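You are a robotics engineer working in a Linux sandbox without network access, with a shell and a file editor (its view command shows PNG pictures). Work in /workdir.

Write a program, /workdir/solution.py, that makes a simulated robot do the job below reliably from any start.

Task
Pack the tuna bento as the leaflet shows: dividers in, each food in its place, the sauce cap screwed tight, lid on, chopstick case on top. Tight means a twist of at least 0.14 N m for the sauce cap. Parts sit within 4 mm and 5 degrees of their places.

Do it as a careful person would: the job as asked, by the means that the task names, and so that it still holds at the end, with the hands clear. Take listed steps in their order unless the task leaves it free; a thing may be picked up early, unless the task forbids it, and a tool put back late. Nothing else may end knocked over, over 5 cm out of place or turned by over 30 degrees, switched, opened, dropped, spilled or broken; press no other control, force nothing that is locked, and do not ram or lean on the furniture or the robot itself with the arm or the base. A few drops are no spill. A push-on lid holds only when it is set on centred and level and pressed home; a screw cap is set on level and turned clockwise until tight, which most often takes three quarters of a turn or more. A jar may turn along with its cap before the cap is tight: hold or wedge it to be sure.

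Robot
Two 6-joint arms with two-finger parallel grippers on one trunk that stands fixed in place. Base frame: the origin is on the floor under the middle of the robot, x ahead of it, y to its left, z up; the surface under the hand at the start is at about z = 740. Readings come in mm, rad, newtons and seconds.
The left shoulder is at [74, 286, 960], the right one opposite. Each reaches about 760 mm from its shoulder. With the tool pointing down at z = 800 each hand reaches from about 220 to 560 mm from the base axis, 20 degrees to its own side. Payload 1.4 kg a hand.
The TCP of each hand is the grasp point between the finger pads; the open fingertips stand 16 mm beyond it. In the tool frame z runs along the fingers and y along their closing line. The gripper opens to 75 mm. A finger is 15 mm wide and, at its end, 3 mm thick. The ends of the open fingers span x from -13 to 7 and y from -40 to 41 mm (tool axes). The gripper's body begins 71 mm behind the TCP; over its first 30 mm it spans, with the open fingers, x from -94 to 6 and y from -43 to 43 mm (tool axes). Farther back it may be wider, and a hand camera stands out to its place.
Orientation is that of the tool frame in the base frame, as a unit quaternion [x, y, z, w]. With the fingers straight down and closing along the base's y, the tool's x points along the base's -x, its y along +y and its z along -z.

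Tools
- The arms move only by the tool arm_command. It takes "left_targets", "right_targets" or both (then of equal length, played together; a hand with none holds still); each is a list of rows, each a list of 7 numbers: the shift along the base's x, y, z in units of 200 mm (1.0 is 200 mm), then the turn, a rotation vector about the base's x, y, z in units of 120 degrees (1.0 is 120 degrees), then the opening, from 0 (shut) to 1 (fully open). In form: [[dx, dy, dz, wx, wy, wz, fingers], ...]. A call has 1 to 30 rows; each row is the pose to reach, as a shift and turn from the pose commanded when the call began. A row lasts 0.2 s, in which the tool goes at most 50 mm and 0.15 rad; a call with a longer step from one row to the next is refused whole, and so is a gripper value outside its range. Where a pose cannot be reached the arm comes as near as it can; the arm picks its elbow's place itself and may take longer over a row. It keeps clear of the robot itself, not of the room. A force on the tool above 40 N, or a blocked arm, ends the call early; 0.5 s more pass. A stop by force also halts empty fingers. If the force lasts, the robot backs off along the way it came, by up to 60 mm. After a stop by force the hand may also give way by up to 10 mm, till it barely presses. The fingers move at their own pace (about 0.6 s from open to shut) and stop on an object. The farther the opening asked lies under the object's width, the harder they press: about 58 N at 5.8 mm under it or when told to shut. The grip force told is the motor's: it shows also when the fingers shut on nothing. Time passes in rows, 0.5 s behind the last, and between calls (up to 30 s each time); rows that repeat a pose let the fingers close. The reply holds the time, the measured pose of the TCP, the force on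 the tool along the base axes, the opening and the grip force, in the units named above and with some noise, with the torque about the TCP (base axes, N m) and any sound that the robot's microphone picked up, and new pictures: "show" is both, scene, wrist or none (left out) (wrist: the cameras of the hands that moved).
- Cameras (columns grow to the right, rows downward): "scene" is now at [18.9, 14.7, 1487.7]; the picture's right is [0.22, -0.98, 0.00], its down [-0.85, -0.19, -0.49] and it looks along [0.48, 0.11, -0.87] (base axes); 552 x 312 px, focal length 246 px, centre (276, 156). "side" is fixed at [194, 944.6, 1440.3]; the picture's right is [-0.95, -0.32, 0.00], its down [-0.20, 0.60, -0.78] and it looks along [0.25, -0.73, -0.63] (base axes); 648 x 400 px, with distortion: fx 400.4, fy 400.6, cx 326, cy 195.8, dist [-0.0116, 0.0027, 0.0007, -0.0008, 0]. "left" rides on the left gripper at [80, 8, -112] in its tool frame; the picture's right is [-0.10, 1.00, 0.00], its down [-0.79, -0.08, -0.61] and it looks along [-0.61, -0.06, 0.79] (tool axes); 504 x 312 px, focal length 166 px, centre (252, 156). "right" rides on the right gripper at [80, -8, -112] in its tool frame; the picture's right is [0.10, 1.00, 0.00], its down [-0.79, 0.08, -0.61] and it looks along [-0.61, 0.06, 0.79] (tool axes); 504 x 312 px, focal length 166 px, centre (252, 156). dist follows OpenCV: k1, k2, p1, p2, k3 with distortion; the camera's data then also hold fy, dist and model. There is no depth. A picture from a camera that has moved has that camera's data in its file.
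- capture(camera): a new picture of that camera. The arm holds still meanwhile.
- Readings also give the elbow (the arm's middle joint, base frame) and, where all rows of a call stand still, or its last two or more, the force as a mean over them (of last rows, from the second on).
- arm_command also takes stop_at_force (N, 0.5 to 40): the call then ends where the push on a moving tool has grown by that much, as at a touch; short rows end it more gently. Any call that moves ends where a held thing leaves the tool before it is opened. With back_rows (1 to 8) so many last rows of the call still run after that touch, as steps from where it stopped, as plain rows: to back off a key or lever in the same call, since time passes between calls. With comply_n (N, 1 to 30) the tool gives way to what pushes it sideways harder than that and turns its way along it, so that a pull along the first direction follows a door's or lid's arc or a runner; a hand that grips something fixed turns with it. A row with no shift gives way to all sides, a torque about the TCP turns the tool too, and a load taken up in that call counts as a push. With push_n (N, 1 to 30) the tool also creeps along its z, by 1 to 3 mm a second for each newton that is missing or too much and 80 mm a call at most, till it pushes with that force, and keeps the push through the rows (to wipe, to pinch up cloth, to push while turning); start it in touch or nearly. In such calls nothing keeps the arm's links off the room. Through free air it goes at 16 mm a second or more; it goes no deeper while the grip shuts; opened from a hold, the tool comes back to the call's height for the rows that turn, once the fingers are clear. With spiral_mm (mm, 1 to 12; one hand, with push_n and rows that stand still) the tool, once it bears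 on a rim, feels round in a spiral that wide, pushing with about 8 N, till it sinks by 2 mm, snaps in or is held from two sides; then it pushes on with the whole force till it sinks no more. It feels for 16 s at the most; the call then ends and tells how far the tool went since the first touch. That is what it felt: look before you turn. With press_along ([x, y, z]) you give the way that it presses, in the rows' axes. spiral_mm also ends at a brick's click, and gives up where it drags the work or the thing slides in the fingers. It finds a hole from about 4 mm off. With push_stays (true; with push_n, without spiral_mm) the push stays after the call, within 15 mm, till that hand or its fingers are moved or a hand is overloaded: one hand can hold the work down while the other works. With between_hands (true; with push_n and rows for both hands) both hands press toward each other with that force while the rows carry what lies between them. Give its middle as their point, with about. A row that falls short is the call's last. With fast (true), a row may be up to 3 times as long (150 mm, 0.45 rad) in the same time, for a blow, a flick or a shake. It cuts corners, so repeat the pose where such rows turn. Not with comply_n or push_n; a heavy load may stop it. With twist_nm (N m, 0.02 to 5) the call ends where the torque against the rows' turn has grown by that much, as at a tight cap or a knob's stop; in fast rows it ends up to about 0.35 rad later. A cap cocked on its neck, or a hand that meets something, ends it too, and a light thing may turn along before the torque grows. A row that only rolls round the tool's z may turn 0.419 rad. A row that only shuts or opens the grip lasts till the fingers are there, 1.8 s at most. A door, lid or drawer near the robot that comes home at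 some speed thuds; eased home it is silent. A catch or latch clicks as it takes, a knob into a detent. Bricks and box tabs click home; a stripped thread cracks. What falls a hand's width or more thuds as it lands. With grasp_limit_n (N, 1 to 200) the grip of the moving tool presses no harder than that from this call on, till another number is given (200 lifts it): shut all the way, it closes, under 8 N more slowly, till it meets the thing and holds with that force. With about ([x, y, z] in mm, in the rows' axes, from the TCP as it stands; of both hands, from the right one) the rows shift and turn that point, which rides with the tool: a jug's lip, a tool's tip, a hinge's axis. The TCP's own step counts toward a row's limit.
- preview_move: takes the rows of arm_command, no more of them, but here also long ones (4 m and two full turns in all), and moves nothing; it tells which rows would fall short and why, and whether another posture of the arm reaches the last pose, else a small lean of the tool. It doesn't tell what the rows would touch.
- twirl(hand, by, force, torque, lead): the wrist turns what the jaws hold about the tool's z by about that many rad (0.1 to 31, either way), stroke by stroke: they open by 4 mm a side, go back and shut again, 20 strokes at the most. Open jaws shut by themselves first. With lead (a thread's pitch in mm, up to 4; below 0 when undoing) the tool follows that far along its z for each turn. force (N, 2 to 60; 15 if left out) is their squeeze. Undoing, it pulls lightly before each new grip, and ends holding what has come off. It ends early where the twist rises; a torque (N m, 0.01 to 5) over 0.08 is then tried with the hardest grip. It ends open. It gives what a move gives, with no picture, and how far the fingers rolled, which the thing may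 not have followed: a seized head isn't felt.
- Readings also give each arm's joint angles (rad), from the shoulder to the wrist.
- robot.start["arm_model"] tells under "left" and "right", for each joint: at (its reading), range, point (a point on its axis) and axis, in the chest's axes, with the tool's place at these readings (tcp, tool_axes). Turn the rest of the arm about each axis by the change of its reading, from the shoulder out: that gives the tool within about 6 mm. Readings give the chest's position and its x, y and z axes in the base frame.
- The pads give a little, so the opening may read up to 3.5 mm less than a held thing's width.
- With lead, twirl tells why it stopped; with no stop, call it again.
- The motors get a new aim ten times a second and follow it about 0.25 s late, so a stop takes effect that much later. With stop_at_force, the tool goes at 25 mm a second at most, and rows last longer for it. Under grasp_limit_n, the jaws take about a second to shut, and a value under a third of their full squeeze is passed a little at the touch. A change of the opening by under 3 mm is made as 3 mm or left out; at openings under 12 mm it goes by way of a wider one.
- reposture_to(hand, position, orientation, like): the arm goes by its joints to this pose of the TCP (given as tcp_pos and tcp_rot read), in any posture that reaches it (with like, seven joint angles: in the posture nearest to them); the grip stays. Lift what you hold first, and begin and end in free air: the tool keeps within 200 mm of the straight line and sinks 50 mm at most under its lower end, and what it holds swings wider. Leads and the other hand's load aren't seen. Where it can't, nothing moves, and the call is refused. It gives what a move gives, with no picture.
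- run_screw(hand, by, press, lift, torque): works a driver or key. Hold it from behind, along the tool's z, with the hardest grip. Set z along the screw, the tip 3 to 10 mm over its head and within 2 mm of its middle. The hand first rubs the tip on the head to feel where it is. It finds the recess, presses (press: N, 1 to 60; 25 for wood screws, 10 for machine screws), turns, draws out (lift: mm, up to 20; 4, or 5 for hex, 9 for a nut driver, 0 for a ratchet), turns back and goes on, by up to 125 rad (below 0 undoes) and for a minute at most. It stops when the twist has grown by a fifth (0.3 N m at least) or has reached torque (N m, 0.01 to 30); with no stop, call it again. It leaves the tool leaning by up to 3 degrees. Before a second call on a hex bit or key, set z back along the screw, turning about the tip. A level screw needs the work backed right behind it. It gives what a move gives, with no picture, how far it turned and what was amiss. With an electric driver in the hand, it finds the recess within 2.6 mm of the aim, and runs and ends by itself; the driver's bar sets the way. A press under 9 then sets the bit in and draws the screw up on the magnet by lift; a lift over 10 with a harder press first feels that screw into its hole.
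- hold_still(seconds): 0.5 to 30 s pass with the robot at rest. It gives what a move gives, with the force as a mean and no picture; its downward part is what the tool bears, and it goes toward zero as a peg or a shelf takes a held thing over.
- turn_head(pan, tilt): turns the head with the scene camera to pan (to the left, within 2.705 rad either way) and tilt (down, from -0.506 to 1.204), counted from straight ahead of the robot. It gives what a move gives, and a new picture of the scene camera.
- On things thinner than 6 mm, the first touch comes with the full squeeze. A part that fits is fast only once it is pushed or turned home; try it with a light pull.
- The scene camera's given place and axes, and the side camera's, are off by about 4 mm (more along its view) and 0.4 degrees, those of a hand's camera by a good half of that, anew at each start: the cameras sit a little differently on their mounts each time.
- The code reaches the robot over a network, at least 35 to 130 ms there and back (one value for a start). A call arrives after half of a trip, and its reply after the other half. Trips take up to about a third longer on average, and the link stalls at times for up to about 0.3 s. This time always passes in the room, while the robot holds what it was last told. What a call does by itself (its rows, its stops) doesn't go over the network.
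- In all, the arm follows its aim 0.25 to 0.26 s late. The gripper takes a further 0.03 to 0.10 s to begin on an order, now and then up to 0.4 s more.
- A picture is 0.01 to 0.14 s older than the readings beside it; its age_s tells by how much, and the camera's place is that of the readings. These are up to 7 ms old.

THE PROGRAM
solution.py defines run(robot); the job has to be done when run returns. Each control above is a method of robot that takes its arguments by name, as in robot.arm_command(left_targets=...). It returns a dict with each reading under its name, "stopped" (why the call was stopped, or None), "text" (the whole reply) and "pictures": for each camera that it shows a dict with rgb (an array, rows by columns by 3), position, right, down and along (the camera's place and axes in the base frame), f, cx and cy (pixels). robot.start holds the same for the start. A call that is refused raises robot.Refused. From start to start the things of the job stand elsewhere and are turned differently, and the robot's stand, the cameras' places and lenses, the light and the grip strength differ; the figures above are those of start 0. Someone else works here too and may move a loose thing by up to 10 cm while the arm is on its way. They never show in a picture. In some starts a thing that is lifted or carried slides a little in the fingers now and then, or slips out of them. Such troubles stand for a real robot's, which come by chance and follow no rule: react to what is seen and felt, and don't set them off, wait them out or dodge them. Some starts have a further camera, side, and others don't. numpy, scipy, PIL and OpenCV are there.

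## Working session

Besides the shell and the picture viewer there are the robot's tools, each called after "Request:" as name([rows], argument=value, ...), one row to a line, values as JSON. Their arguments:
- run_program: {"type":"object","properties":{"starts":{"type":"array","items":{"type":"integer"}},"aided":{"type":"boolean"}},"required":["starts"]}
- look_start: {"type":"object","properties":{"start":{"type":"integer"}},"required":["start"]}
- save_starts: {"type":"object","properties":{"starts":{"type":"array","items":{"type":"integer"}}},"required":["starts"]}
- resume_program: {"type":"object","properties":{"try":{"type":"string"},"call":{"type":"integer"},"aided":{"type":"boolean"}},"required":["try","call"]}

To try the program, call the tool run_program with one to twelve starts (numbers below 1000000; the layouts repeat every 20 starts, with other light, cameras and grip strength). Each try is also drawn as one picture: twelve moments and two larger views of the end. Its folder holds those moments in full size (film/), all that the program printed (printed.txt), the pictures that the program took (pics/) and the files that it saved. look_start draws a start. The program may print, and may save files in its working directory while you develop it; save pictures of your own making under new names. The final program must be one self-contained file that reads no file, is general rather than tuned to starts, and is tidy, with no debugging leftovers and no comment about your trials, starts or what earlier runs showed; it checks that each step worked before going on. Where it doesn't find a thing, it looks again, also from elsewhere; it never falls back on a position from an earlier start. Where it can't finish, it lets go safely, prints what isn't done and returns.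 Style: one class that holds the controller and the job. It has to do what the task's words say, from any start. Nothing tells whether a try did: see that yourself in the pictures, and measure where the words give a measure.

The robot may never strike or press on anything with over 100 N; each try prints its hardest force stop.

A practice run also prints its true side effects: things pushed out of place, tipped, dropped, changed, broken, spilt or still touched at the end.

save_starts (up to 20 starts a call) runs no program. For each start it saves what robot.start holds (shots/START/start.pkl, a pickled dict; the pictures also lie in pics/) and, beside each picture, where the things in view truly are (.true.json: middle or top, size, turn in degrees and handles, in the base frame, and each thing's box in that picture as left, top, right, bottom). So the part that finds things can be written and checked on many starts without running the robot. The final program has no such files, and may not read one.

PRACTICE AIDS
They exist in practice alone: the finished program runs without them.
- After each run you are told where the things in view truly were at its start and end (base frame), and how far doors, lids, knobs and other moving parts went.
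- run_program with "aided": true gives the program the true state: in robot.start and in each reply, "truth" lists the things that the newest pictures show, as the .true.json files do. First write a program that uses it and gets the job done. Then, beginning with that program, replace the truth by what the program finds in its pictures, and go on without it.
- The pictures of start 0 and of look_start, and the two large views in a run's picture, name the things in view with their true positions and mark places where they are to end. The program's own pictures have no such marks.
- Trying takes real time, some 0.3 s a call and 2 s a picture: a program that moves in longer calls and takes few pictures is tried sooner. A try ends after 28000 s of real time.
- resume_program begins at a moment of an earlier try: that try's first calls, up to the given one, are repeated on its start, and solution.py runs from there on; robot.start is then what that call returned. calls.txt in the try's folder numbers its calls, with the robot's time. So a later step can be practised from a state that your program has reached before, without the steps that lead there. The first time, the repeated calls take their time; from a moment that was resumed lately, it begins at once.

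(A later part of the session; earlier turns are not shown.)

```bash
cd /workdir; ls; wc -l src/*.py; cat build.sh
```

```text
__pycache__
build.sh
ctl.py
dev.py
exp
geo.py
harness.py
kin.py
lib.py
mock.py
mont.py
pics
runs
shots
solution.py
src
start0
summ.py
tmp
up.py
   73 src/00_head.py
   99 src/05_arm.py
  141 src/10_shapes.py
  214 src/15_vision.py
   42 src/16_room.py
   64 src/17_match.py
  136 src/20_class.py
  106 src/25_track.py
   60 src/27_find.py
  113 src/30_plan.py
   51 src/35_hands.py
 1099 total
#!/bin/bash
# ./build.sh            -> final solution.py ; ./build.sh exp/NAME.py -> solution.py with dev harness
cd /workdir; cat src/[0-8]*.py > lib.py
if [ -z "$1" ]; then cat lib.py src/90_run.py > solution.py
elif [ "$1" != lib ]; then (echo "import os; os.environ['OMP_NUM_THREADS']=os.environ['OPENBLAS_NUM_THREADS']='1'"; cat lib.py harness.py "$1") > solution.py; fi
```

```bash
cd /workdir; cat src/00_head.py src/05_arm.py src/10_shapes.py
```

```text
"""Packs the tuna bento as its leaflet shows.

The left arm assembles; the right arm hands it the things that lie beyond its reach.  The arms' readings
are a few degrees off, so one Kalman filter estimates their errors together with the places of all things,
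from the edges of known shapes in the hand cameras' pictures.  Lengths are in mm, angles in rad.
"""
from types import SimpleNamespace

import cv2
import numpy as np
from numpy.linalg import inv, norm
from scipy.spatial.transform import Rotation

DEG = np.pi / 180
TABLE_Z, BOARD_Z = 740.0, 750.0
BOARD_HALF = np.array([162.0, 435.5, 5])


# ---------------------------------------------------------------- rigid poses (4 x 4, any leading axes)

def shift(x=0.0, y=0.0, z=0.0):
    out = np.zeros(np.broadcast(x, y, z).shape + (4, 4)) + np.eye(4)
    out[..., 0, 3], out[..., 1, 3], out[..., 2, 3] = x, y, z
    return out


def turn(axis, angle):
    a, b = (axis + 1) % 3, (axis + 2) % 3
    out = np.zeros(np.shape(angle) + (4, 4)) + np.eye(4)
    out[..., a, a] = out[..., b, b] = np.cos(angle)
    out[..., b, a], out[..., a, b] = np.sin(angle), -np.sin(angle)
    return out


def twist(step):
    """The pose for a shift and a rotation vector."""
    step = np.array(step, float)
    out = shift(step[..., 0], step[..., 1], step[..., 2])
    spin = Rotation.from_rotvec(step[..., 3:].reshape(-1, 3))
    out[..., :3, :3] = spin.as_matrix().reshape(step.shape[:-1] + (3, 3))
    return out


def untwist(pose):
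    spin = Rotation.from_matrix(pose[..., :3, :3].reshape(-1, 3, 3)).as_rotvec()
    return np.concatenate([pose[..., :3, 3], spin.reshape(pose.shape[:-2] + (3,))], -1)


def carry(pose, points):
    return points @ np.swapaxes(pose[..., :3, :3], -1, -2) + pose[..., None, :3, 3]


def unit(vectors):
    return vectors / (norm(vectors, axis=-1, keepdims=True) + 1e-9)


def yaw_of(pose):
    return np.arctan2(pose[..., 1, 0] - pose[..., 0, 1], pose[..., 0, 0] + pose[..., 1, 1])


def tilt_of(pose):
    return np.arccos(np.clip(pose[..., 2, 2], -1, 1))


def wrap(angle, period=2 * np.pi):
    return (angle + period / 2) % period - period / 2


def grid(*axes):
    """All combinations of the axes' values, one flat array for each axis."""
    return [values.ravel() for values in np.meshgrid(*axes, indexing='ij')]


# ---------------------------------------------------------------- the arm

SIDE = {'left': 1, 'right': -1}
JOINT_LOW = np.array([-2.0, -1.3, 0.45, -1.47, -1.4, -1.99])
JOINT_HIGH = np.array([2.0, 1.9, 2.9, 1.49, 1.4, 1.99])
FLIP = np.diag([-1.0, 1, -1, 1])
CAMERA_MOUNT = {'left': twist([79.5, 8.0, -111.5, -0.4964, -0.5476, 1.6019]),
                'right': twist([79.5, -7.7, -112.0, -0.5334, -0.4840, 1.4158])}


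def links(hand, q):
    """Poses of shoulder, elbow, pitch joint, wrist and tool."""
    q = np.moveaxis(np.asarray(q), -1, 0)
    shoulder = shift(60, 300 * SIDE[hand], 960) @ turn(2, q[0]) @ shift(20)
    elbow = shoulder @ turn(1, q[1]) @ shift(z=264)
    pitch = elbow @ turn(1, q[2] - np.pi / 2) @ shift(245, 0, 60)
    wrist = pitch @ turn(1, q[3] - np.pi / 2) @ shift(z=-74)
    tool = wrist @ turn(0, q[4]) @ turn(2, q[5]) @ FLIP @ shift(44, 0, 166.3)
    return shoulder, elbow, pitch, wrist, tool


def forward(hand, q):
    return links(hand, q)[-1]


def inverse(hand, tool):
    """Joint angles for a tool pose; one that is too far gives an elbow angle below its range."""
    wrist = shift(-60, -300 * SIDE[hand], -960) @ tool @ shift(-44, 0, -166.3) @ FLIP
    pan = np.arctan2(wrist[..., 1, 3], wrist[..., 0, 3])
    m = turn(2, -pan) @ wrist
    pitch = np.arctan2(m[..., 0, 2], m[..., 2, 2])
    out, up = m[..., 0, 3] - 20 + 74 * np.sin(pitch), m[..., 2, 3] + 74 * np.cos(pitch)
    span, upper, fore = np.hypot(out, up), 264.0, np.hypot(245, 60)
    lift = np.arctan2(out, up) - np.arccos(np.clip((upper**2 + span**2 - fore**2) / (2 * upper * span), -1, 1))
    bend = np.arccos(np.clip((span**2 - upper**2 - fore**2) / (2 * upper * fore), -1, 1)) + np.arctan2(60, 245)
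    return np.stack([pan, lift, bend, pitch + np.pi - lift - bend, -np.arcsin(np.clip(m[..., 1, 2], -1, 1)),
                     np.arctan2(m[..., 1, 0], m[..., 1, 1])], -1)


def joint_margin(q):
    return np.minimum(q - JOINT_LOW, JOINT_HIGH - q).min(-1)


def gravity_load(hand, q):
    """Torque of the arm's own weight on each joint, N m."""
    shoulder, elbow, pitch, _, tool = links(hand, q)
    base = inv(shoulder)
    elbow, pitch, gripper = base @ elbow, base @ pitch, base @ tool @ shift(-34, 0, -116)
    at_pitch = 0.0108 * (gripper - pitch)[..., 0, 3]
    at_elbow = at_pitch + 0.02 * (pitch - elbow)[..., 0, 3]
    none = 0 * at_pitch
    return np.stack([none, at_elbow + 0.032 * elbow[..., 0, 3], at_elbow, at_pitch,
                     -0.0108 * gripper[..., 1, 3], none], -1)


def friction_lag(hand, q):
    """How far each joint comes to rest behind its command."""
    return (np.array([5.5, 6, 6, 10, 14.5, 13]) + np.array([0, 2, 1.3, 0, 0, 0]) * abs(gravity_load(hand, q))) / 1e3


# An arm's errors, six numbers each: joint offset, sag per N m, play, wander, camera mount, arm base.
ERROR_MEAN = DEG * np.array([[0] * 6, [0, 0.03, 0, 0.4, 0.05, 0], [0.16, 0.07, 0.04, 0.04, 0.09, 0.08],
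                             [0] * 6, [0] * 6, [0] * 6]).ravel()
ERROR_SPREAD = np.r_[DEG * np.array([1.2, 1.8, 1.8, 2.8, 2.2, 2.5, 0, 0.08, 0.15, 0.3, 0.4, 0]),
                     DEG * np.array([0.05] * 6 + [0.1, 0.12, 0.14, 0.2, 0.2, 0.2]),
                     [1.6, 1.3, 2.0], [0.25 * DEG] * 3, [2.5, 2.5, 2.0], [0.35 * DEG] * 3]
WANDER = slice(18, 24)


def true_tool(hand, q, slack, errors):
    """The tool's pose at these readings; slack tells at which end of its play each joint stands."""
    offset, sag, play, wander, _, base = np.moveaxis(errors.reshape(errors.shape[:-1] + (6, 6)), -2, 0)
    load = gravity_load(hand, q)
    droop = sag * load + np.array([0, 0, 0, 0.08, 0.08, 0]) * DEG * np.tanh(load / 0.08)
    foot = shift(60, 300 * SIDE[hand], 900)
    return foot @ twist(base) @ inv(foot) @ forward(hand, q + offset + droop - play * slack + wander)


def true_mount(hand, errors):
    return CAMERA_MOUNT[hand] @ twist(errors[..., 24:30])


def finger_points(opening, step):
    """Points on the edges of both fingers, in the tool's frame."""
    height = np.r_[np.arange(0, 48, step), 48, 60, 73, 87]
    front = np.interp(height, [0, 8, 16, 29, 43, 87], [-8, -11, -14, -22, -35, -78])
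    rear = np.interp(height, [0, 8, 16], [4, 6, 7])
    thick = np.interp(height, [0, 12, 43, 87], [3, 3.7, 10, 21])
    half = opening / 2 + 0 * height
    lines = [(front, half), (front, half + 3), ((front + rear) / 2, half + thick), (rear, half + thick), (rear, half)]
    one = np.vstack([np.c_[x, y, 16 - height] for x, y in lines])
    return np.stack([one, one * [1, -1, 1]])


BODY_POINTS = np.vstack([np.c_[tuple(grid(np.linspace(-94, 6, 6), np.linspace(-46, 46, 5), [-71, -101]))],
                         np.c_[tuple(grid([-84, -44, -4], [-40, 0, 40], [-140, -180, -220]))],
                         np.c_[tuple(grid([35, 65, 90, 112], [-30, 0, 30], [-96, -150]))]])


# ---------------------------------------------------------------- shapes

# Colour of each material as brightness, red over green and green over blue (see colour_features, times 100):
# means, spreads and the three correlations.
COLOURS = {
    'board': (0, 3.4, 7.6, 16, 0.7, 0.9, -0.4, -0.3, 0.6),
    'table': (-24, 8.3, 10.1, 18, 1.3, 1.2, -0.6, -0.35, 0.7),
    'floor': (-115, 17, 9, 25, 4, 2, -0.3, -0.2, 0.8),
    'grey': (-45, 0, 0.5, 35, 1.3, 2, -0.2, -0.2, 0.6),
    'red': (-77, 52, 4, 28, 7, 1.2, -0.65, 0, 0.26),
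    'black': (-130, 1.5, 6, 40, 2, 4, 0, -0.5, 0.4),
    'brown': (-115, 10, 6, 30, 4.5, 3, -0.7, -0.4, 0.3),
    'flesh': (-45, 28, -0.7, 22, 7, 1.3, -0.85, 0.4, -0.5),
    'fat': (15, 6, 3.3, 20, 1.8, 1.3, -0.5, -0.3, 0),
    'crust': (-75, 10, 11, 30, 2.8, 2.8, -0.7, -0.8, 0.7),
    'yellow': (-3, 5.5, 21, 26, 2.4, 3.5, -0.78, -0.2, 0.5),
    'white': (15, 0, 2, 22, 0.9, 1.5, -0.37, -0.59, -0.1),
    'green': (-41, -9.7, 19, 30, 4.6, 7, 0.3, -0.41, -0.9),
    'pink': (-10, 11, 0.7, 28, 2.1, 1.5, -0.57, -0.31, -0.16),
}
# Glossy materials mirror what is around them, and so may look like any of several others.
GLOSSY = {'lacquer': ('red', 'flesh', 'pink'), 'lacquer side': ('red', 'flesh', 'brown', 'floor', 'crust'),
          'black lacquer': ('black', 'grey')}
MATERIALS = list(COLOURS) + list(GLOSSY)


def solid(rings, place=np.eye(4), traced=None, posts=True):
    """Faces and edges of a stack of rounded rectangles.

    A ring is (half x, half y, corner radius, z, material up to the next ring).  traced names the rings
    whose edges are to be looked for (all, if left out), and posts says whether those between the rings are.
    """
    angle = (np.arange(4)[:, None] + np.linspace(0, 1, 7)).ravel() * np.pi / 2
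    corner = np.repeat([[1, 1], [-1, 1], [-1, -1], [1, -1]], 7, 0)
    rim = np.c_[np.cos(angle), np.sin(angle)]
    nodes = np.array([carry(place, np.c_[corner * [x - r, y - r] + r * rim, np.full(28, z)])
                      for x, y, r, z, _ in rings])
    after = np.roll(nodes, -1, 1)
    faces = np.stack([nodes[:-1], after[:-1], after[1:], nodes[1:]], 2).reshape(-1, 4, 3)
    index = np.arange(len(faces)).reshape(-1, 28)
    area = norm(np.cross(faces[:, 2] - faces[:, 0], faces[:, 3] - faces[:, 1]), axis=1) / 2
    pairs = [(nodes[k, j], after[k, j], index[k - 1, j], index[k, j])
             for k in traced or range(1, len(rings) - 1) for j in range(28)]
    for k, band in enumerate(index if posts else []):
        wide = [j for j in range(28) if area[band[j]] > 1e-6]
        pairs += [(nodes[k, j], nodes[k + 1, j], band[before], band[j]) for before, j in zip(np.roll(wide, 1), wide)]
    pairs = [pair for pair in pairs if area[list(pair[2:])].min() > 1e-6]
    return SimpleNamespace(faces=faces, area=area, ends=np.array([pair[:2] for pair in pairs]).reshape(-1, 2, 3),
                           sides=np.array([pair[2:] for pair in pairs], int).reshape(-1, 2),
                           material=np.repeat([MATERIALS.index(ring[4]) for ring in rings[:-1]], 28))


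def block(x, y, r, z, material, place=np.eye(4), bevel=0.0):
    """A block of one material about its middle, by its half sizes."""
    wall = [(x, y, r, -z, material), (x, y, r, z - bevel, material)]
    top = [(x - bevel, y - bevel, max(r - bevel, 0), z, material)] if bevel else []
    return solid([(0, 0, 0, -z, material)] + wall + top + [(0, 0, 0, z, material)], place)


def disc(*profile):
    return solid([(r, r, r, z, material) for r, z, material in profile])


def shape(solids, half, period, boxes=None, count=360, lined=False):
    """A thing's looks and bulk.  period is the turn about z after which it looks the same (0: any turn);
    boxes, as (middle, half sizes), stand for it where it hides or blocks something.  Behind the edges of a
    lined shape lies its own lining."""
    start = np.cumsum([0] + [len(part.faces) for part in solids])
    faces, area, material = (np.concatenate([getattr(part, key) for part in solids])
                             for key in ('faces', 'area', 'material'))
    normal = unit(np.cross(faces[:, 2] - faces[:, 0], faces[:, 3] - faces[:, 1]))
    pick = np.searchsorted(np.cumsum(area), (np.arange(count) + 0.5) / count * area.sum())
    u, v = (np.arange(count) * np.array([[0.7549], [0.5698]]) % 1)[..., None]
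    a, b, c, d = np.moveaxis(faces[pick], 1, 0)
    near, far = norm(b - a, axis=1, keepdims=True), norm(c - d, axis=1, keepdims=True)
    v = v * (near + far) / (near + np.sqrt(near**2 + v * (far**2 - near**2)) + 1e-9)
    return SimpleNamespace(
        half=np.array(half, float), period=period, lined=lined, boxes=np.array(boxes or [((0, 0, 0), half)], float),
        normal=normal, middle=faces.mean(1), material=material, ends=np.concatenate([part.ends for part in solids]),
        sides=np.concatenate([part.sides + first for part, first in zip(solids, start)]),
        points=(1 - v) * (a + u * (b - a)) + v * (d + u * (c - d)), face=pick, patch=area.sum() / count)


def frame_boxes(x, y, wall, low, high):
    z, half = (low + high) / 2, (high - low) / 2
    return ([((0, side * (y - wall / 2), z), (x, wall / 2, half)) for side in (-1, 1)]
            + [((side * (x - wall / 2), 0, z), (wall / 2, y, half)) for side in (-1, 1)])


def cup(material):
    return shape([disc((0, -13, material), (16.3, -13, material), (17.5, 13, material), (0, 13, material))],
                 (17.5, 17.5, 13), 0)


def divider(x, y=0, top='lacquer'):
    return solid([(0, 0, 0, -17, top), (x, 2.5, 0, -17, 'lacquer side'), (x, 2.5, 0, 17, top), (0, 0, 0, 17, top)],
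                 shift(y=y), traced=[2])


def lid():
    rings = [(118.6, 83.1, 0, -11), (118.6, 83.1, 0, -5), (123.5, 88, 0, -5), (123.5, 88, 0, -1), (113.7, 78.2, 0, -1)]
    frame = solid([ring + ('black lacquer',) for ring in rings], traced=[2, 3], posts=False)
    rails = [((0, y, 5), (44.5, 1.8, 6)) for y in (-14.7, 14.7)]
    return shape([frame] + [block(x, y, 0, z, 'black lacquer', shift(*middle)) for middle, (x, y, z) in rails],
                 (123.5, 88, 11), np.pi, [((0, 0, -6), (123.5, 88, 5))] + rails, 900)


def rice_ball():
    end = [(0, 0, 0, 24), (7, 6, 5, 24), (12, 11, 8, 22), (14.7, 13.7, 9.5, 18), (15.5, 14.5, 10, 12),
           (14.8, 13.8, 10, 5)]
    rings = [(x, y, r, -z) for x, y, r, z in end] + end[::-1]
    return shape([solid([ring + ('black' if k == 5 else 'white',) for k, ring in enumerate(rings)],
                        turn(0, np.pi / 2))], (15.5, 24, 14.5), np.pi)


FLOOR_Z = -17.5
SHAPES = {
    'box': shape([solid([(123.5, 88, 3, -27.5, 'black'), (123.5, 88, 3, 27.5, 'black'), (119.4, 83.6, 0, 27.5, 'red'),
                         (119.4, 83.6, 0, -17.5, 'red'), (0, 0, 0, -17.5, 'red')], traced=[2], posts=False)],
                 (123.5, 88, 27.5), np.pi,
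                 frame_boxes(123.5, 88, 4, -27.5, 27.5) + [((0, 0, -22.5), (123.5, 88, 5))], 900, True),
    'lid': lid(),
    'long divider': shape([divider(117.5)], (117.5, 2.5, 17), np.pi),
    'short divider': shape([divider(82)], (82, 2.5, 17), np.pi),
    'rack': shape([divider(x, y, 'lacquer side') for x, y in ((117.5, 38), (82, 0), (82, -38))], (117.5, 40, 17),
                  2 * np.pi, count=900),
    'tuna': shape([solid([(0, 0, 0, -8, 'crust'), (11, 22, 2, -8, 'crust'), (11, 22, 2, 8, 'fat'),
                          (7.5, 18.5, 0.5, 8, 'flesh'), (0, 0, 0, 8, 'flesh')])], (11, 22, 8), np.pi),
    'omelette': shape([block(13, 21, 5, 11, 'yellow', bevel=1.5)], (13, 21, 11), np.pi),
    'rice ball': rice_ball(),
    'roll': shape([disc((0, -12, 'black'), (16, -12, 'black'), (16, 12, 'white'), (5.5, 12, 'green'),
                        (0, 12, 'green'))], (16, 16, 12), 0),
    'bean cup': cup('green'),
    'ginger cup': cup('pink'),
    'pot': shape([disc((0, -17, 'brown'), (18, -17, 'brown'), (18, 7, 'brown'), (16, 9, 'brown'), (16, 17, 'brown'),
                       (0, 17, 'brown'))], (18, 18, 17), 0),
    'cap': shape([block(20, 20, 20, 5.5, 'yellow')], (20, 20, 5.5), 0),
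    'case': shape([block(100, 11, 2, 9, 'lacquer', bevel=1.5)], (100, 11, 9), np.pi),
}
```

```bash
cd /workdir; cat src/15_vision.py src/16_room.py src/17_match.py
```

```text
# ---------------------------------------------------------------- pictures

LEVELS = 44
OPPONENT = np.array([[0.7, -0.7, 0], [0.4, 0.4, -0.8], [0.23, 0.23, 0.23]], np.float32)


def colour_features(rgb):
    total = rgb.sum(-1) + 30
    return 100 * np.stack([np.log(total / 480), (rgb[..., 0] - rgb[..., 1]) / total,
                           (rgb[..., 1] - rgb[..., 2]) / total], -1)


def colour_table():
    """For each material and colour bin: from 1 (looks like it) to -1 (looks like something else)."""
    level = (np.arange(LEVELS) + 0.5)**2 * 400 / LEVELS**2
    features = colour_features(np.c_[tuple(grid(level, level, level))])
    fits = []
    for values in COLOURS.values():
        mean, spread, (ya, yb, ab) = np.reshape(values, (3, 3))
        cov = np.outer(spread, spread) * [[1, ya, yb], [ya, 1, ab], [yb, ab, 1]] + np.diag([0, 0.4, 0.4])
        away = features - mean
        fits.append(-4 * np.log1p((away @ inv(cov) * away).sum(1) / 5) - np.log(np.linalg.det(cov)) / 2)
    fits = np.array(fits)
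    rivals = [np.delete(fits, k, 0).max(0).clip(-13) for k in range(len(fits))]
    table = np.clip((fits - rivals + 1.2) / 2.5, -1, 1).astype(np.float32)
    return np.r_[table, [table[[MATERIALS.index(name) for name in names]].max(0) for names in GLOSSY.values()]]


LIKENESS = colour_table()


def board_balance(pixels):
    """Gains that give the board its usual hue, from pixels most of which show it; None if they are too few."""
    pixels = pixels[(pixels[:, 1] > 50) & (pixels[:, 0] < 252)] + 1.0
    hue = pixels / pixels[:, 1:2] / [1.105, 1, 0.765]
    hue = hue[(abs(hue[:, 0] - 1) < 0.2) & (abs(hue[:, 2] - 1) < 0.25)]
    if len(hue) < 150:
        return None
    return 1 / np.median(hue[hue[:, 0] < np.quantile(hue[:, 0], 0.25) + 0.04], 0)


def make_view(picture):
    pose = shift(*picture['position'])
    pose[:3, :3] = Rotation.from_matrix(np.c_[picture['right'], picture['down'], picture['along']]).as_matrix()
    return SimpleNamespace(pose=pose, hand=None, f=picture['f'], centre=np.array([picture['cx'], picture['cy']]) - 0.5,
                           bins=picture['rgb'].reshape(-1, 3), free=np.ones(picture['rgb'].shape[:2], np.uint8))


def develop(view, rgb, gains):
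    """Evens out light and colour cast, and sorts the pixels into colour bins."""
    rgb = rgb.astype(np.float32) * (gains * 105 / rgb.mean()).astype(np.float32)
    level = np.minimum(np.sqrt(cv2.GaussianBlur(rgb, (0, 0), 0.5) / 400) * LEVELS, LEVELS - 1).astype(np.int32)
    view.bins = level.reshape(-1, 3) @ np.array([LEVELS**2, LEVELS, 1], np.int32)
    view.colour = cv2.GaussianBlur(rgb @ OPPONENT.T, (0, 0), 0.6)


def project(view, points):
    """Pixels of points given in the camera's frame."""
    return points[..., :2] / np.maximum(points[..., 2:], 1) * view.f + view.centre


def look_up(view, pixels):
    """Colour bins at these pixels, and whether the pixels show the room rather than the hand."""
    rows, columns = view.free.shape
    u, v = np.moveaxis((pixels + 0.5).astype(np.int32), -1, 0)
    inside = (u > 0) & (u < columns - 1) & (v > 0) & (v < rows - 1)
    index = np.where(inside, v * columns + u, 0)
    return view.bins[index], inside & (view.free.ravel()[index] > 0)


def mask_hand(view, opening):
    """Marks the pixels that the view's own fingers and gripper cover."""
    to_camera = inv(CAMERA_MOUNT[view.hand])
    parts = [finger[(finger[:, 2] <= top) & (finger[:, 2] >= top - 30)]
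             for finger in finger_points(opening, 6) for top in (16, -2, -26, -44)]
    for part in parts + [np.c_[tuple(grid([-94, 8], [-48, 48], [-69, -101]))]]:
        hull = cv2.convexHull(project(view, carry(to_camera, part)).round().astype(np.int32))
        cv2.fillConvexPoly(view.free, hull, 0)
        cv2.polylines(view.free, [hull], True, 0, 7)


def hidden(eye, points, blocks):
    """Which points lie behind one of the blocks, which are (inverse poses, half sizes)."""
    into, half = blocks
    if not len(half):
        return np.zeros(len(points), bool)
    start = carry(into, eye[None])
    ray = carry(into, points) - start + 1e-9
    enter, leave = (-np.sign(ray) * half[:, None] - start) / ray, (np.sign(ray) * half[:, None] - start) / ray
    enter, leave = enter.max(-1), leave.min(-1)
    return ((enter < leave) & (enter > 0) & (enter < 1 - 2.5 / norm(ray, axis=-1))).any(0)


def agreement(view, shape, poses, blocks):
    """How many pixels speak for each pose less those against it, and how many pixels the shape covers in view.

    poses and blocks are in the camera's frame; what is hidden is judged at the first pose.
    """
    points = carry(poses[0], shape.points)
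    keep = (shape.normal[shape.face] @ poses[0, :3, :3].T * unit(points)).sum(1) < 0.45
    keep[keep] = ~hidden(np.zeros(3), points[keep], blocks)
    if shape.lined:
        keep &= ~hidden(inv(poses[0])[:3, 3], shape.points, (shift(*-shape.boxes[:, 0].T), shape.boxes[:, 1] - 1))
    poses, face = poses.astype(np.float32), shape.face[keep]
    points = carry(poses, shape.points[keep].astype(np.float32))
    normals = shape.normal[face].astype(np.float32) @ np.swapaxes(poses[:, :3, :3], 1, 2)
    bins, seen = look_up(view, project(view, points))
    cover = np.maximum(-np.einsum('pnk,pnk->pn', normals, points), 0) / np.maximum(points[..., 2], 30)**3
    cover = cover * (seen & (points[..., 2] > 30)) * shape.patch * view.f**2
    return (cover * LIKENESS[shape.material[face], bins]).sum(1), cover.sum(1)


def search(sights, shape, pose, cov, rng, rounds=5, count=160):
    """The pose near this one (cov: in the shape's own frame) that the colours speak for most.

    sights are (view, pose from the frame of `pose` to the camera's, blocks).  Returns the pose, the agreeing
    area in square mm, averaged over the views, and the share of the visible area that agrees.
    """
    def rate(steps):
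        poses = pose @ twist(steps)
        rated = np.array([agreement(view, shape, to_camera @ poses, blocks) for view, to_camera, blocks in sights])
        return np.tensordot(pixel_area, rated, 1) / max(1, (rated[:, 1, 0] > 0).sum())

    pixel_area = np.array([(max((to_camera @ pose)[2, 3], 30) / view.f)**2 for view, to_camera, _ in sights])
    size = 4 * np.prod(np.sort(shape.half)[1:])
    root = np.linalg.cholesky(cov + 1e-10 * np.eye(6))
    mean, spread = np.zeros(6), 1.3 * np.eye(6)
    for _ in range(rounds):
        draws = np.vstack([mean, mean + rng.standard_normal((count, 6)) @ spread.T])
        merit = 40 * rate(draws @ root.T)[0] / size - (draws**2).sum(1) / 2
        best = draws[np.argsort(-merit)[:count // 10]]
        mean = np.average(best, 0, np.linspace(1, 0.1, len(best)))
        spread = np.linalg.cholesky(np.cov(best.T) + 0.1 * spread @ spread.T)
    area, cover = rate((root @ mean)[None])[:, 0]
    return pose @ twist(root @ mean), area, area / max(cover, 0.15 * size)


def edge_points(view, shape, pose, blocks):
    """Points along the edges that show at this pose, their normals in the picture, and the faces on either side."""
    facing = ((inv(pose)[:3, 3] - shape.middle) * shape.normal).sum(1) > 0
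    sides = np.where(facing[shape.sides[:, :1]], shape.sides, shape.sides[:, ::-1])
    crease = facing[sides[:, 1]] | shape.lined
    shows = facing[sides[:, 0]] & (~crease | (np.diff(shape.material[sides])[:, 0] != 0))
    length = np.cumsum(norm(shape.ends[:, 1] - shape.ends[:, 0], axis=1) * shows)
    count = int(np.clip(length[-1] / 2, 2, 240))
    along = (np.arange(count) + 0.5) / count * length[-1]
    edge = np.searchsorted(length, along)
    tangent = unit(shape.ends[edge, 1] - shape.ends[edge, 0])
    points = shape.ends[edge, 1] - tangent * (length[edge] - along)[:, None]
    seen = carry(pose, points)
    pixels = project(view, seen)
    normal = unit(project(view, carry(pose, points + tangent)) - pixels)[:, ::-1] * [1, -1]
    inward = project(view, carry(pose, points + unit(shape.middle[sides[edge, 0]] - points))) - pixels
    normal *= -np.sign((inward * normal).sum(1, keepdims=True))
    keep = look_up(view, pixels)[1] & (seen[:, 2] > 30) & ~hidden(np.zeros(3), seen, blocks)
    return points[keep], pixels[keep], normal[keep], shape.material[sides[edge[keep]]], crease[edge[keep]]


def find_edges(view, shape, pixels, normal, materials, crease, reach):
    """Offset of the picture's edge along each normal, and its weight.

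    The materials' likeness tells roughly where the edge is; the steepest change of colour tells exactly.
    """
    steps = np.arange(-reach - 3, reach + 3.01, 0.5)
    line = (pixels[:, None] + normal[:, None] * steps[:, None]).astype(np.float32)
    bins, seen = look_up(view, line)
    belongs = np.where(crease[:, None], (LIKENESS[materials[:, :1], bins] - LIKENESS[materials[:, 1:], bins]) / 2,
                       LIKENESS[np.unique(shape.material)[:, None, None], bins].max(0))
    drop = sum(belongs[:, 6 - k:len(steps) - 6 - k] - belongs[:, 6 + k:len(steps) - 6 + k] for k in (1, 2, 3, 4)) / 8
    rows = np.arange(len(pixels))[:, None]
    rough = (drop * (1 - 0.3 * (steps[6:-6] / reach)**2)).argmax(1)[:, None] + 6
    colour = cv2.remap(view.colour, line[..., 0], line[..., 1], cv2.INTER_CUBIC, borderMode=cv2.BORDER_REPLICATE)
    near = colour[rows, rough + np.arange(-6, 7)]
    profile = (near * unit(near[:, 2:5].sum(1) - near[:, 8:11].sum(1))[:, None]).sum(-1)
    slope = profile[:, :-4] - profile[:, 4:]
    peak = slope[:, 1:-1].argmax(1)[:, None] + 1
    before, top, after = slope[rows, peak + [-1, 0, 1]].T
    offset = steps[rough + peak - 4][:, 0] + (before - after) / 4 / np.minimum(before - 2 * top + after, -1e-3)
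    good = (top > 4) & (top >= np.maximum(before, after)) & seen[rows, rough + [-3, 3]].all(1)
    good &= drop[rows, rough - 6][:, 0] > 0.25
    return np.where(good, offset, 0), good / (0.3 + 5 / np.maximum(top, 1))**2


def fit_edges(view, shape, pose, cov, blocks, reaches=(4, 3, 2, 2)):
    """Fits the shape's edges, starting from a pose (camera frame) that is known within cov.

    Returns the pose that the edges alone ask for, its information matrix and the share of edge points found.
    A seventh unknown takes up how much blur widens the outline.
    """
    prior = np.zeros((7, 7))
    prior[:6, :6], prior[6, 6] = inv(cov + 1e-8 * np.eye(6)), 1 / 0.45**2
    state = np.zeros(7)
    for reach in reaches:
        now = pose @ twist(state[:6])
        points, pixels, normal, materials, crease = edge_points(view, shape, now, blocks)
        if len(points) < 12:
            return pose, np.zeros((6, 6)), 0.0
        offset, weight = find_edges(view, shape, pixels, normal, materials, crease, reach)
        seen = carry(now, points)
        pull = np.c_[normal, -(normal * seen[:, :2]).sum(1) / seen[:, 2]] * view.f / seen[:, 2:] @ now[:3, :3]
        slopes = np.c_[pull, np.cross(points, pull), ~crease | shape.lined]
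        wanted = offset + slopes[:, :6] @ state[:6]
        for _ in range(4):
            miss = wanted - slopes @ state
            weighted = slopes.T * weight * min(1, 60 / len(points)) / (1 + (miss / (0.25 * reach))**2)
            info, force = weighted @ slopes, weighted @ wanted
            state = np.linalg.solve(info + prior, force)
    share = np.mean((weight > 0) & (abs(wanted - slopes @ state) < 0.9))
    blur = info[:6, 6] / (info[6, 6] + prior[6, 6])
    info, force = info[:6, :6] - np.outer(blur, info[6, :6]), force[:6] - blur * force[6]
    return pose @ twist(np.linalg.solve(info + 1e-3 * prior[:6, :6], force + 1e-3 * prior[:6, :6] @ state[:6])), \
        info, share


# ---------------------------------------------------------------- distances

def distances(points, solids):
    """Distance of each point from the nearest solid (pose, half sizes, corner radius), up to 60 mm."""
    flat = points.reshape(-1, 3).astype(np.float32)
    least, low, high = np.full(len(flat), 60.0), flat.min(0, initial=1e4), flat.max(0, initial=-1e4)
    for pose, half, corner in solids:
        middle, extent = pose[:3, 3], abs(pose[:3, :3]) @ half + 60
        if (middle - extent < high).all() and (middle + extent > low).all():
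            near = np.flatnonzero(abs(flat[:, 2] - middle[2]) < extent[2])
            near = near[(abs(flat[near, :2] - middle[:2]) < extent[:2]).all(1)]
            x, y, z = (abs((flat[near] - middle) @ pose[:3, :3]) - half + [corner, corner, 0]).T
            side = np.hypot(x.clip(0), y.clip(0)) + np.minimum(np.maximum(x, y), 0) - corner
            gap = np.hypot(side.clip(0), z.clip(0)) + np.minimum(np.maximum(side, z), 0)
            least[near] = np.minimum(least[near], gap)
    return least.reshape(points.shape[:-1])


def hand_points(opening, step=5):
    """Balls (x, y, z, radius) that stand for the hand, in the tool's frame."""
    fingers = finger_points(opening, step).reshape(-1, 3)
    return np.r_[np.c_[fingers, np.zeros(len(fingers))], np.c_[BODY_POINTS, np.full(len(BODY_POINTS), 8)]]


def corner_points(shape, step=12):
    """Points along the edges of the shape's bulk."""
    x, y, z = shape.half
    if not shape.period:
        angle, height = grid(np.arange(16) * np.pi / 8, [-z, z])
        return np.c_[x * np.cos(angle), x * np.sin(angle), height]
    points = np.c_[tuple(grid(*(np.linspace(-1, 1, int(2 * half / step) + 2) for half in shape.half)))]
    return points[(abs(points) == 1).sum(1) >= 2] * shape.half


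def straight(start, goal, step, slow=True):
    """Poses along a straight way, at most step mm apart, closer together towards the end."""
    way = untwist(inv(start) @ goal)
    count = max(norm(way[:3]) / step, norm(way[3:]) * 250 / step, 1)
    share = np.linspace(0, 1, int(count) + 2)[1:]
    return start @ twist((share * (1.6 - 0.6 * share) if slow else share)[:, None] * way)


def covered(view, blocks):
    """A copy of the view in which these blocks (camera frame) count as not seen."""
    free = view.free.copy()
    for into, half in zip(*blocks):
        corners = carry(inv(into), np.c_[tuple(grid([-1, 1], [-1, 1], [-1, 1]))] * half)
        if corners[:, 2].min() > 10:
            cv2.fillConvexPoly(free, cv2.convexHull(project(view, corners).round().astype(np.int32)), 0)
    return SimpleNamespace(**{**vars(view), 'free': free})


def resting_turns(shape):
    """The ways in which a thing may lie, upright first, each with the height of its middle."""
    x, y, z = shape.half
    ways = [(np.eye(4), z)]
    if y < 50 > x:
        ways += [(turn(1, np.pi / 2), x), (turn(1, np.pi), z)] + [(turn(0, np.pi / 2), y)] * bool(shape.period)
    return ways


def outline_share(view, shape, pose, blocks):
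    """The share of the shape's edges that the picture shows at this pose (camera frame)."""
    _, pixels, normal, materials, crease = edge_points(view, shape, pose, blocks)
    if len(pixels) < 8:
        return 0.0
    return np.mean(find_edges(view, shape, pixels, normal, materials, crease, 2)[1] > 0)


def matches(sights, shape, rest, region, count, cell=3.0):
    """Places and yaws at which the shape's top, turned by `rest`, matches the pictures best.

    region is (least x, least y, greatest x, greatest y, height of the top).
    """
    xs, ys = np.arange(region[0], region[2], cell), np.arange(region[1], region[3], cell)
    ground = np.c_[tuple(grid(xs, ys, region[4:]))].astype(np.float32)
    upward = (shape.normal[shape.face] @ rest[2, :3]).clip(0)
    materials = np.unique(shape.material[shape.face[upward > 0.3]])
    maps, weights = np.zeros((len(materials), len(ground)), np.float32), 1e-4
    for view, to_camera, _ in sights:
        points = carry(to_camera.astype(np.float32), ground)
        bins, seen = look_up(view, project(view, points))
        weight = seen * (points[:, 2] > 30) * (view.f / norm(points, axis=1))**2
        maps, weights = maps + LIKENESS[materials[:, None], bins] * weight, weights + weight
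    maps = (maps / weights).astype(np.float32).reshape(-1, len(xs), len(ys))
    maps -= np.array([cv2.GaussianBlur(each, (0, 0), 30 / cell) for each in maps])
    reach = int(norm(shape.half) / cell) + 1
    span = shape.period if rest[2, 2]**2 > 0.5 else 2 * np.pi
    yaws = np.arange(0, span + 1e-3, min(0.5, 6 / shape.half.max()))
    best, best_yaw = np.full(maps.shape[1:], -np.inf), np.zeros(maps.shape[1:])
    for yaw in yaws:
        cells = (carry(turn(2, yaw) @ rest, shape.points)[:, :2] / cell).round().astype(int) + reach
        score = 0
        for material, likeness in zip(materials, maps):
            kernel = np.zeros((2 * reach + 1,) * 2, np.float32)
            np.add.at(kernel, tuple(cells.T), upward * (shape.material[shape.face] == material) * shape.patch)
            score = score + cv2.filter2D(likeness, -1, kernel, borderType=cv2.BORDER_CONSTANT)
        best_yaw[score > best], best = yaw, np.maximum(best, score)
    found = []
    while len(found) < count and best.max() > 0:
        i, j = np.unravel_index(best.argmax(), best.shape)
        found.append(shift(xs[i], ys[j]) @ turn(2, best_yaw[i, j]) @ rest)
        best[np.hypot(*np.meshgrid(xs - xs[i], ys - ys[j], indexing='ij')) < 24] = 0
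    return found
```

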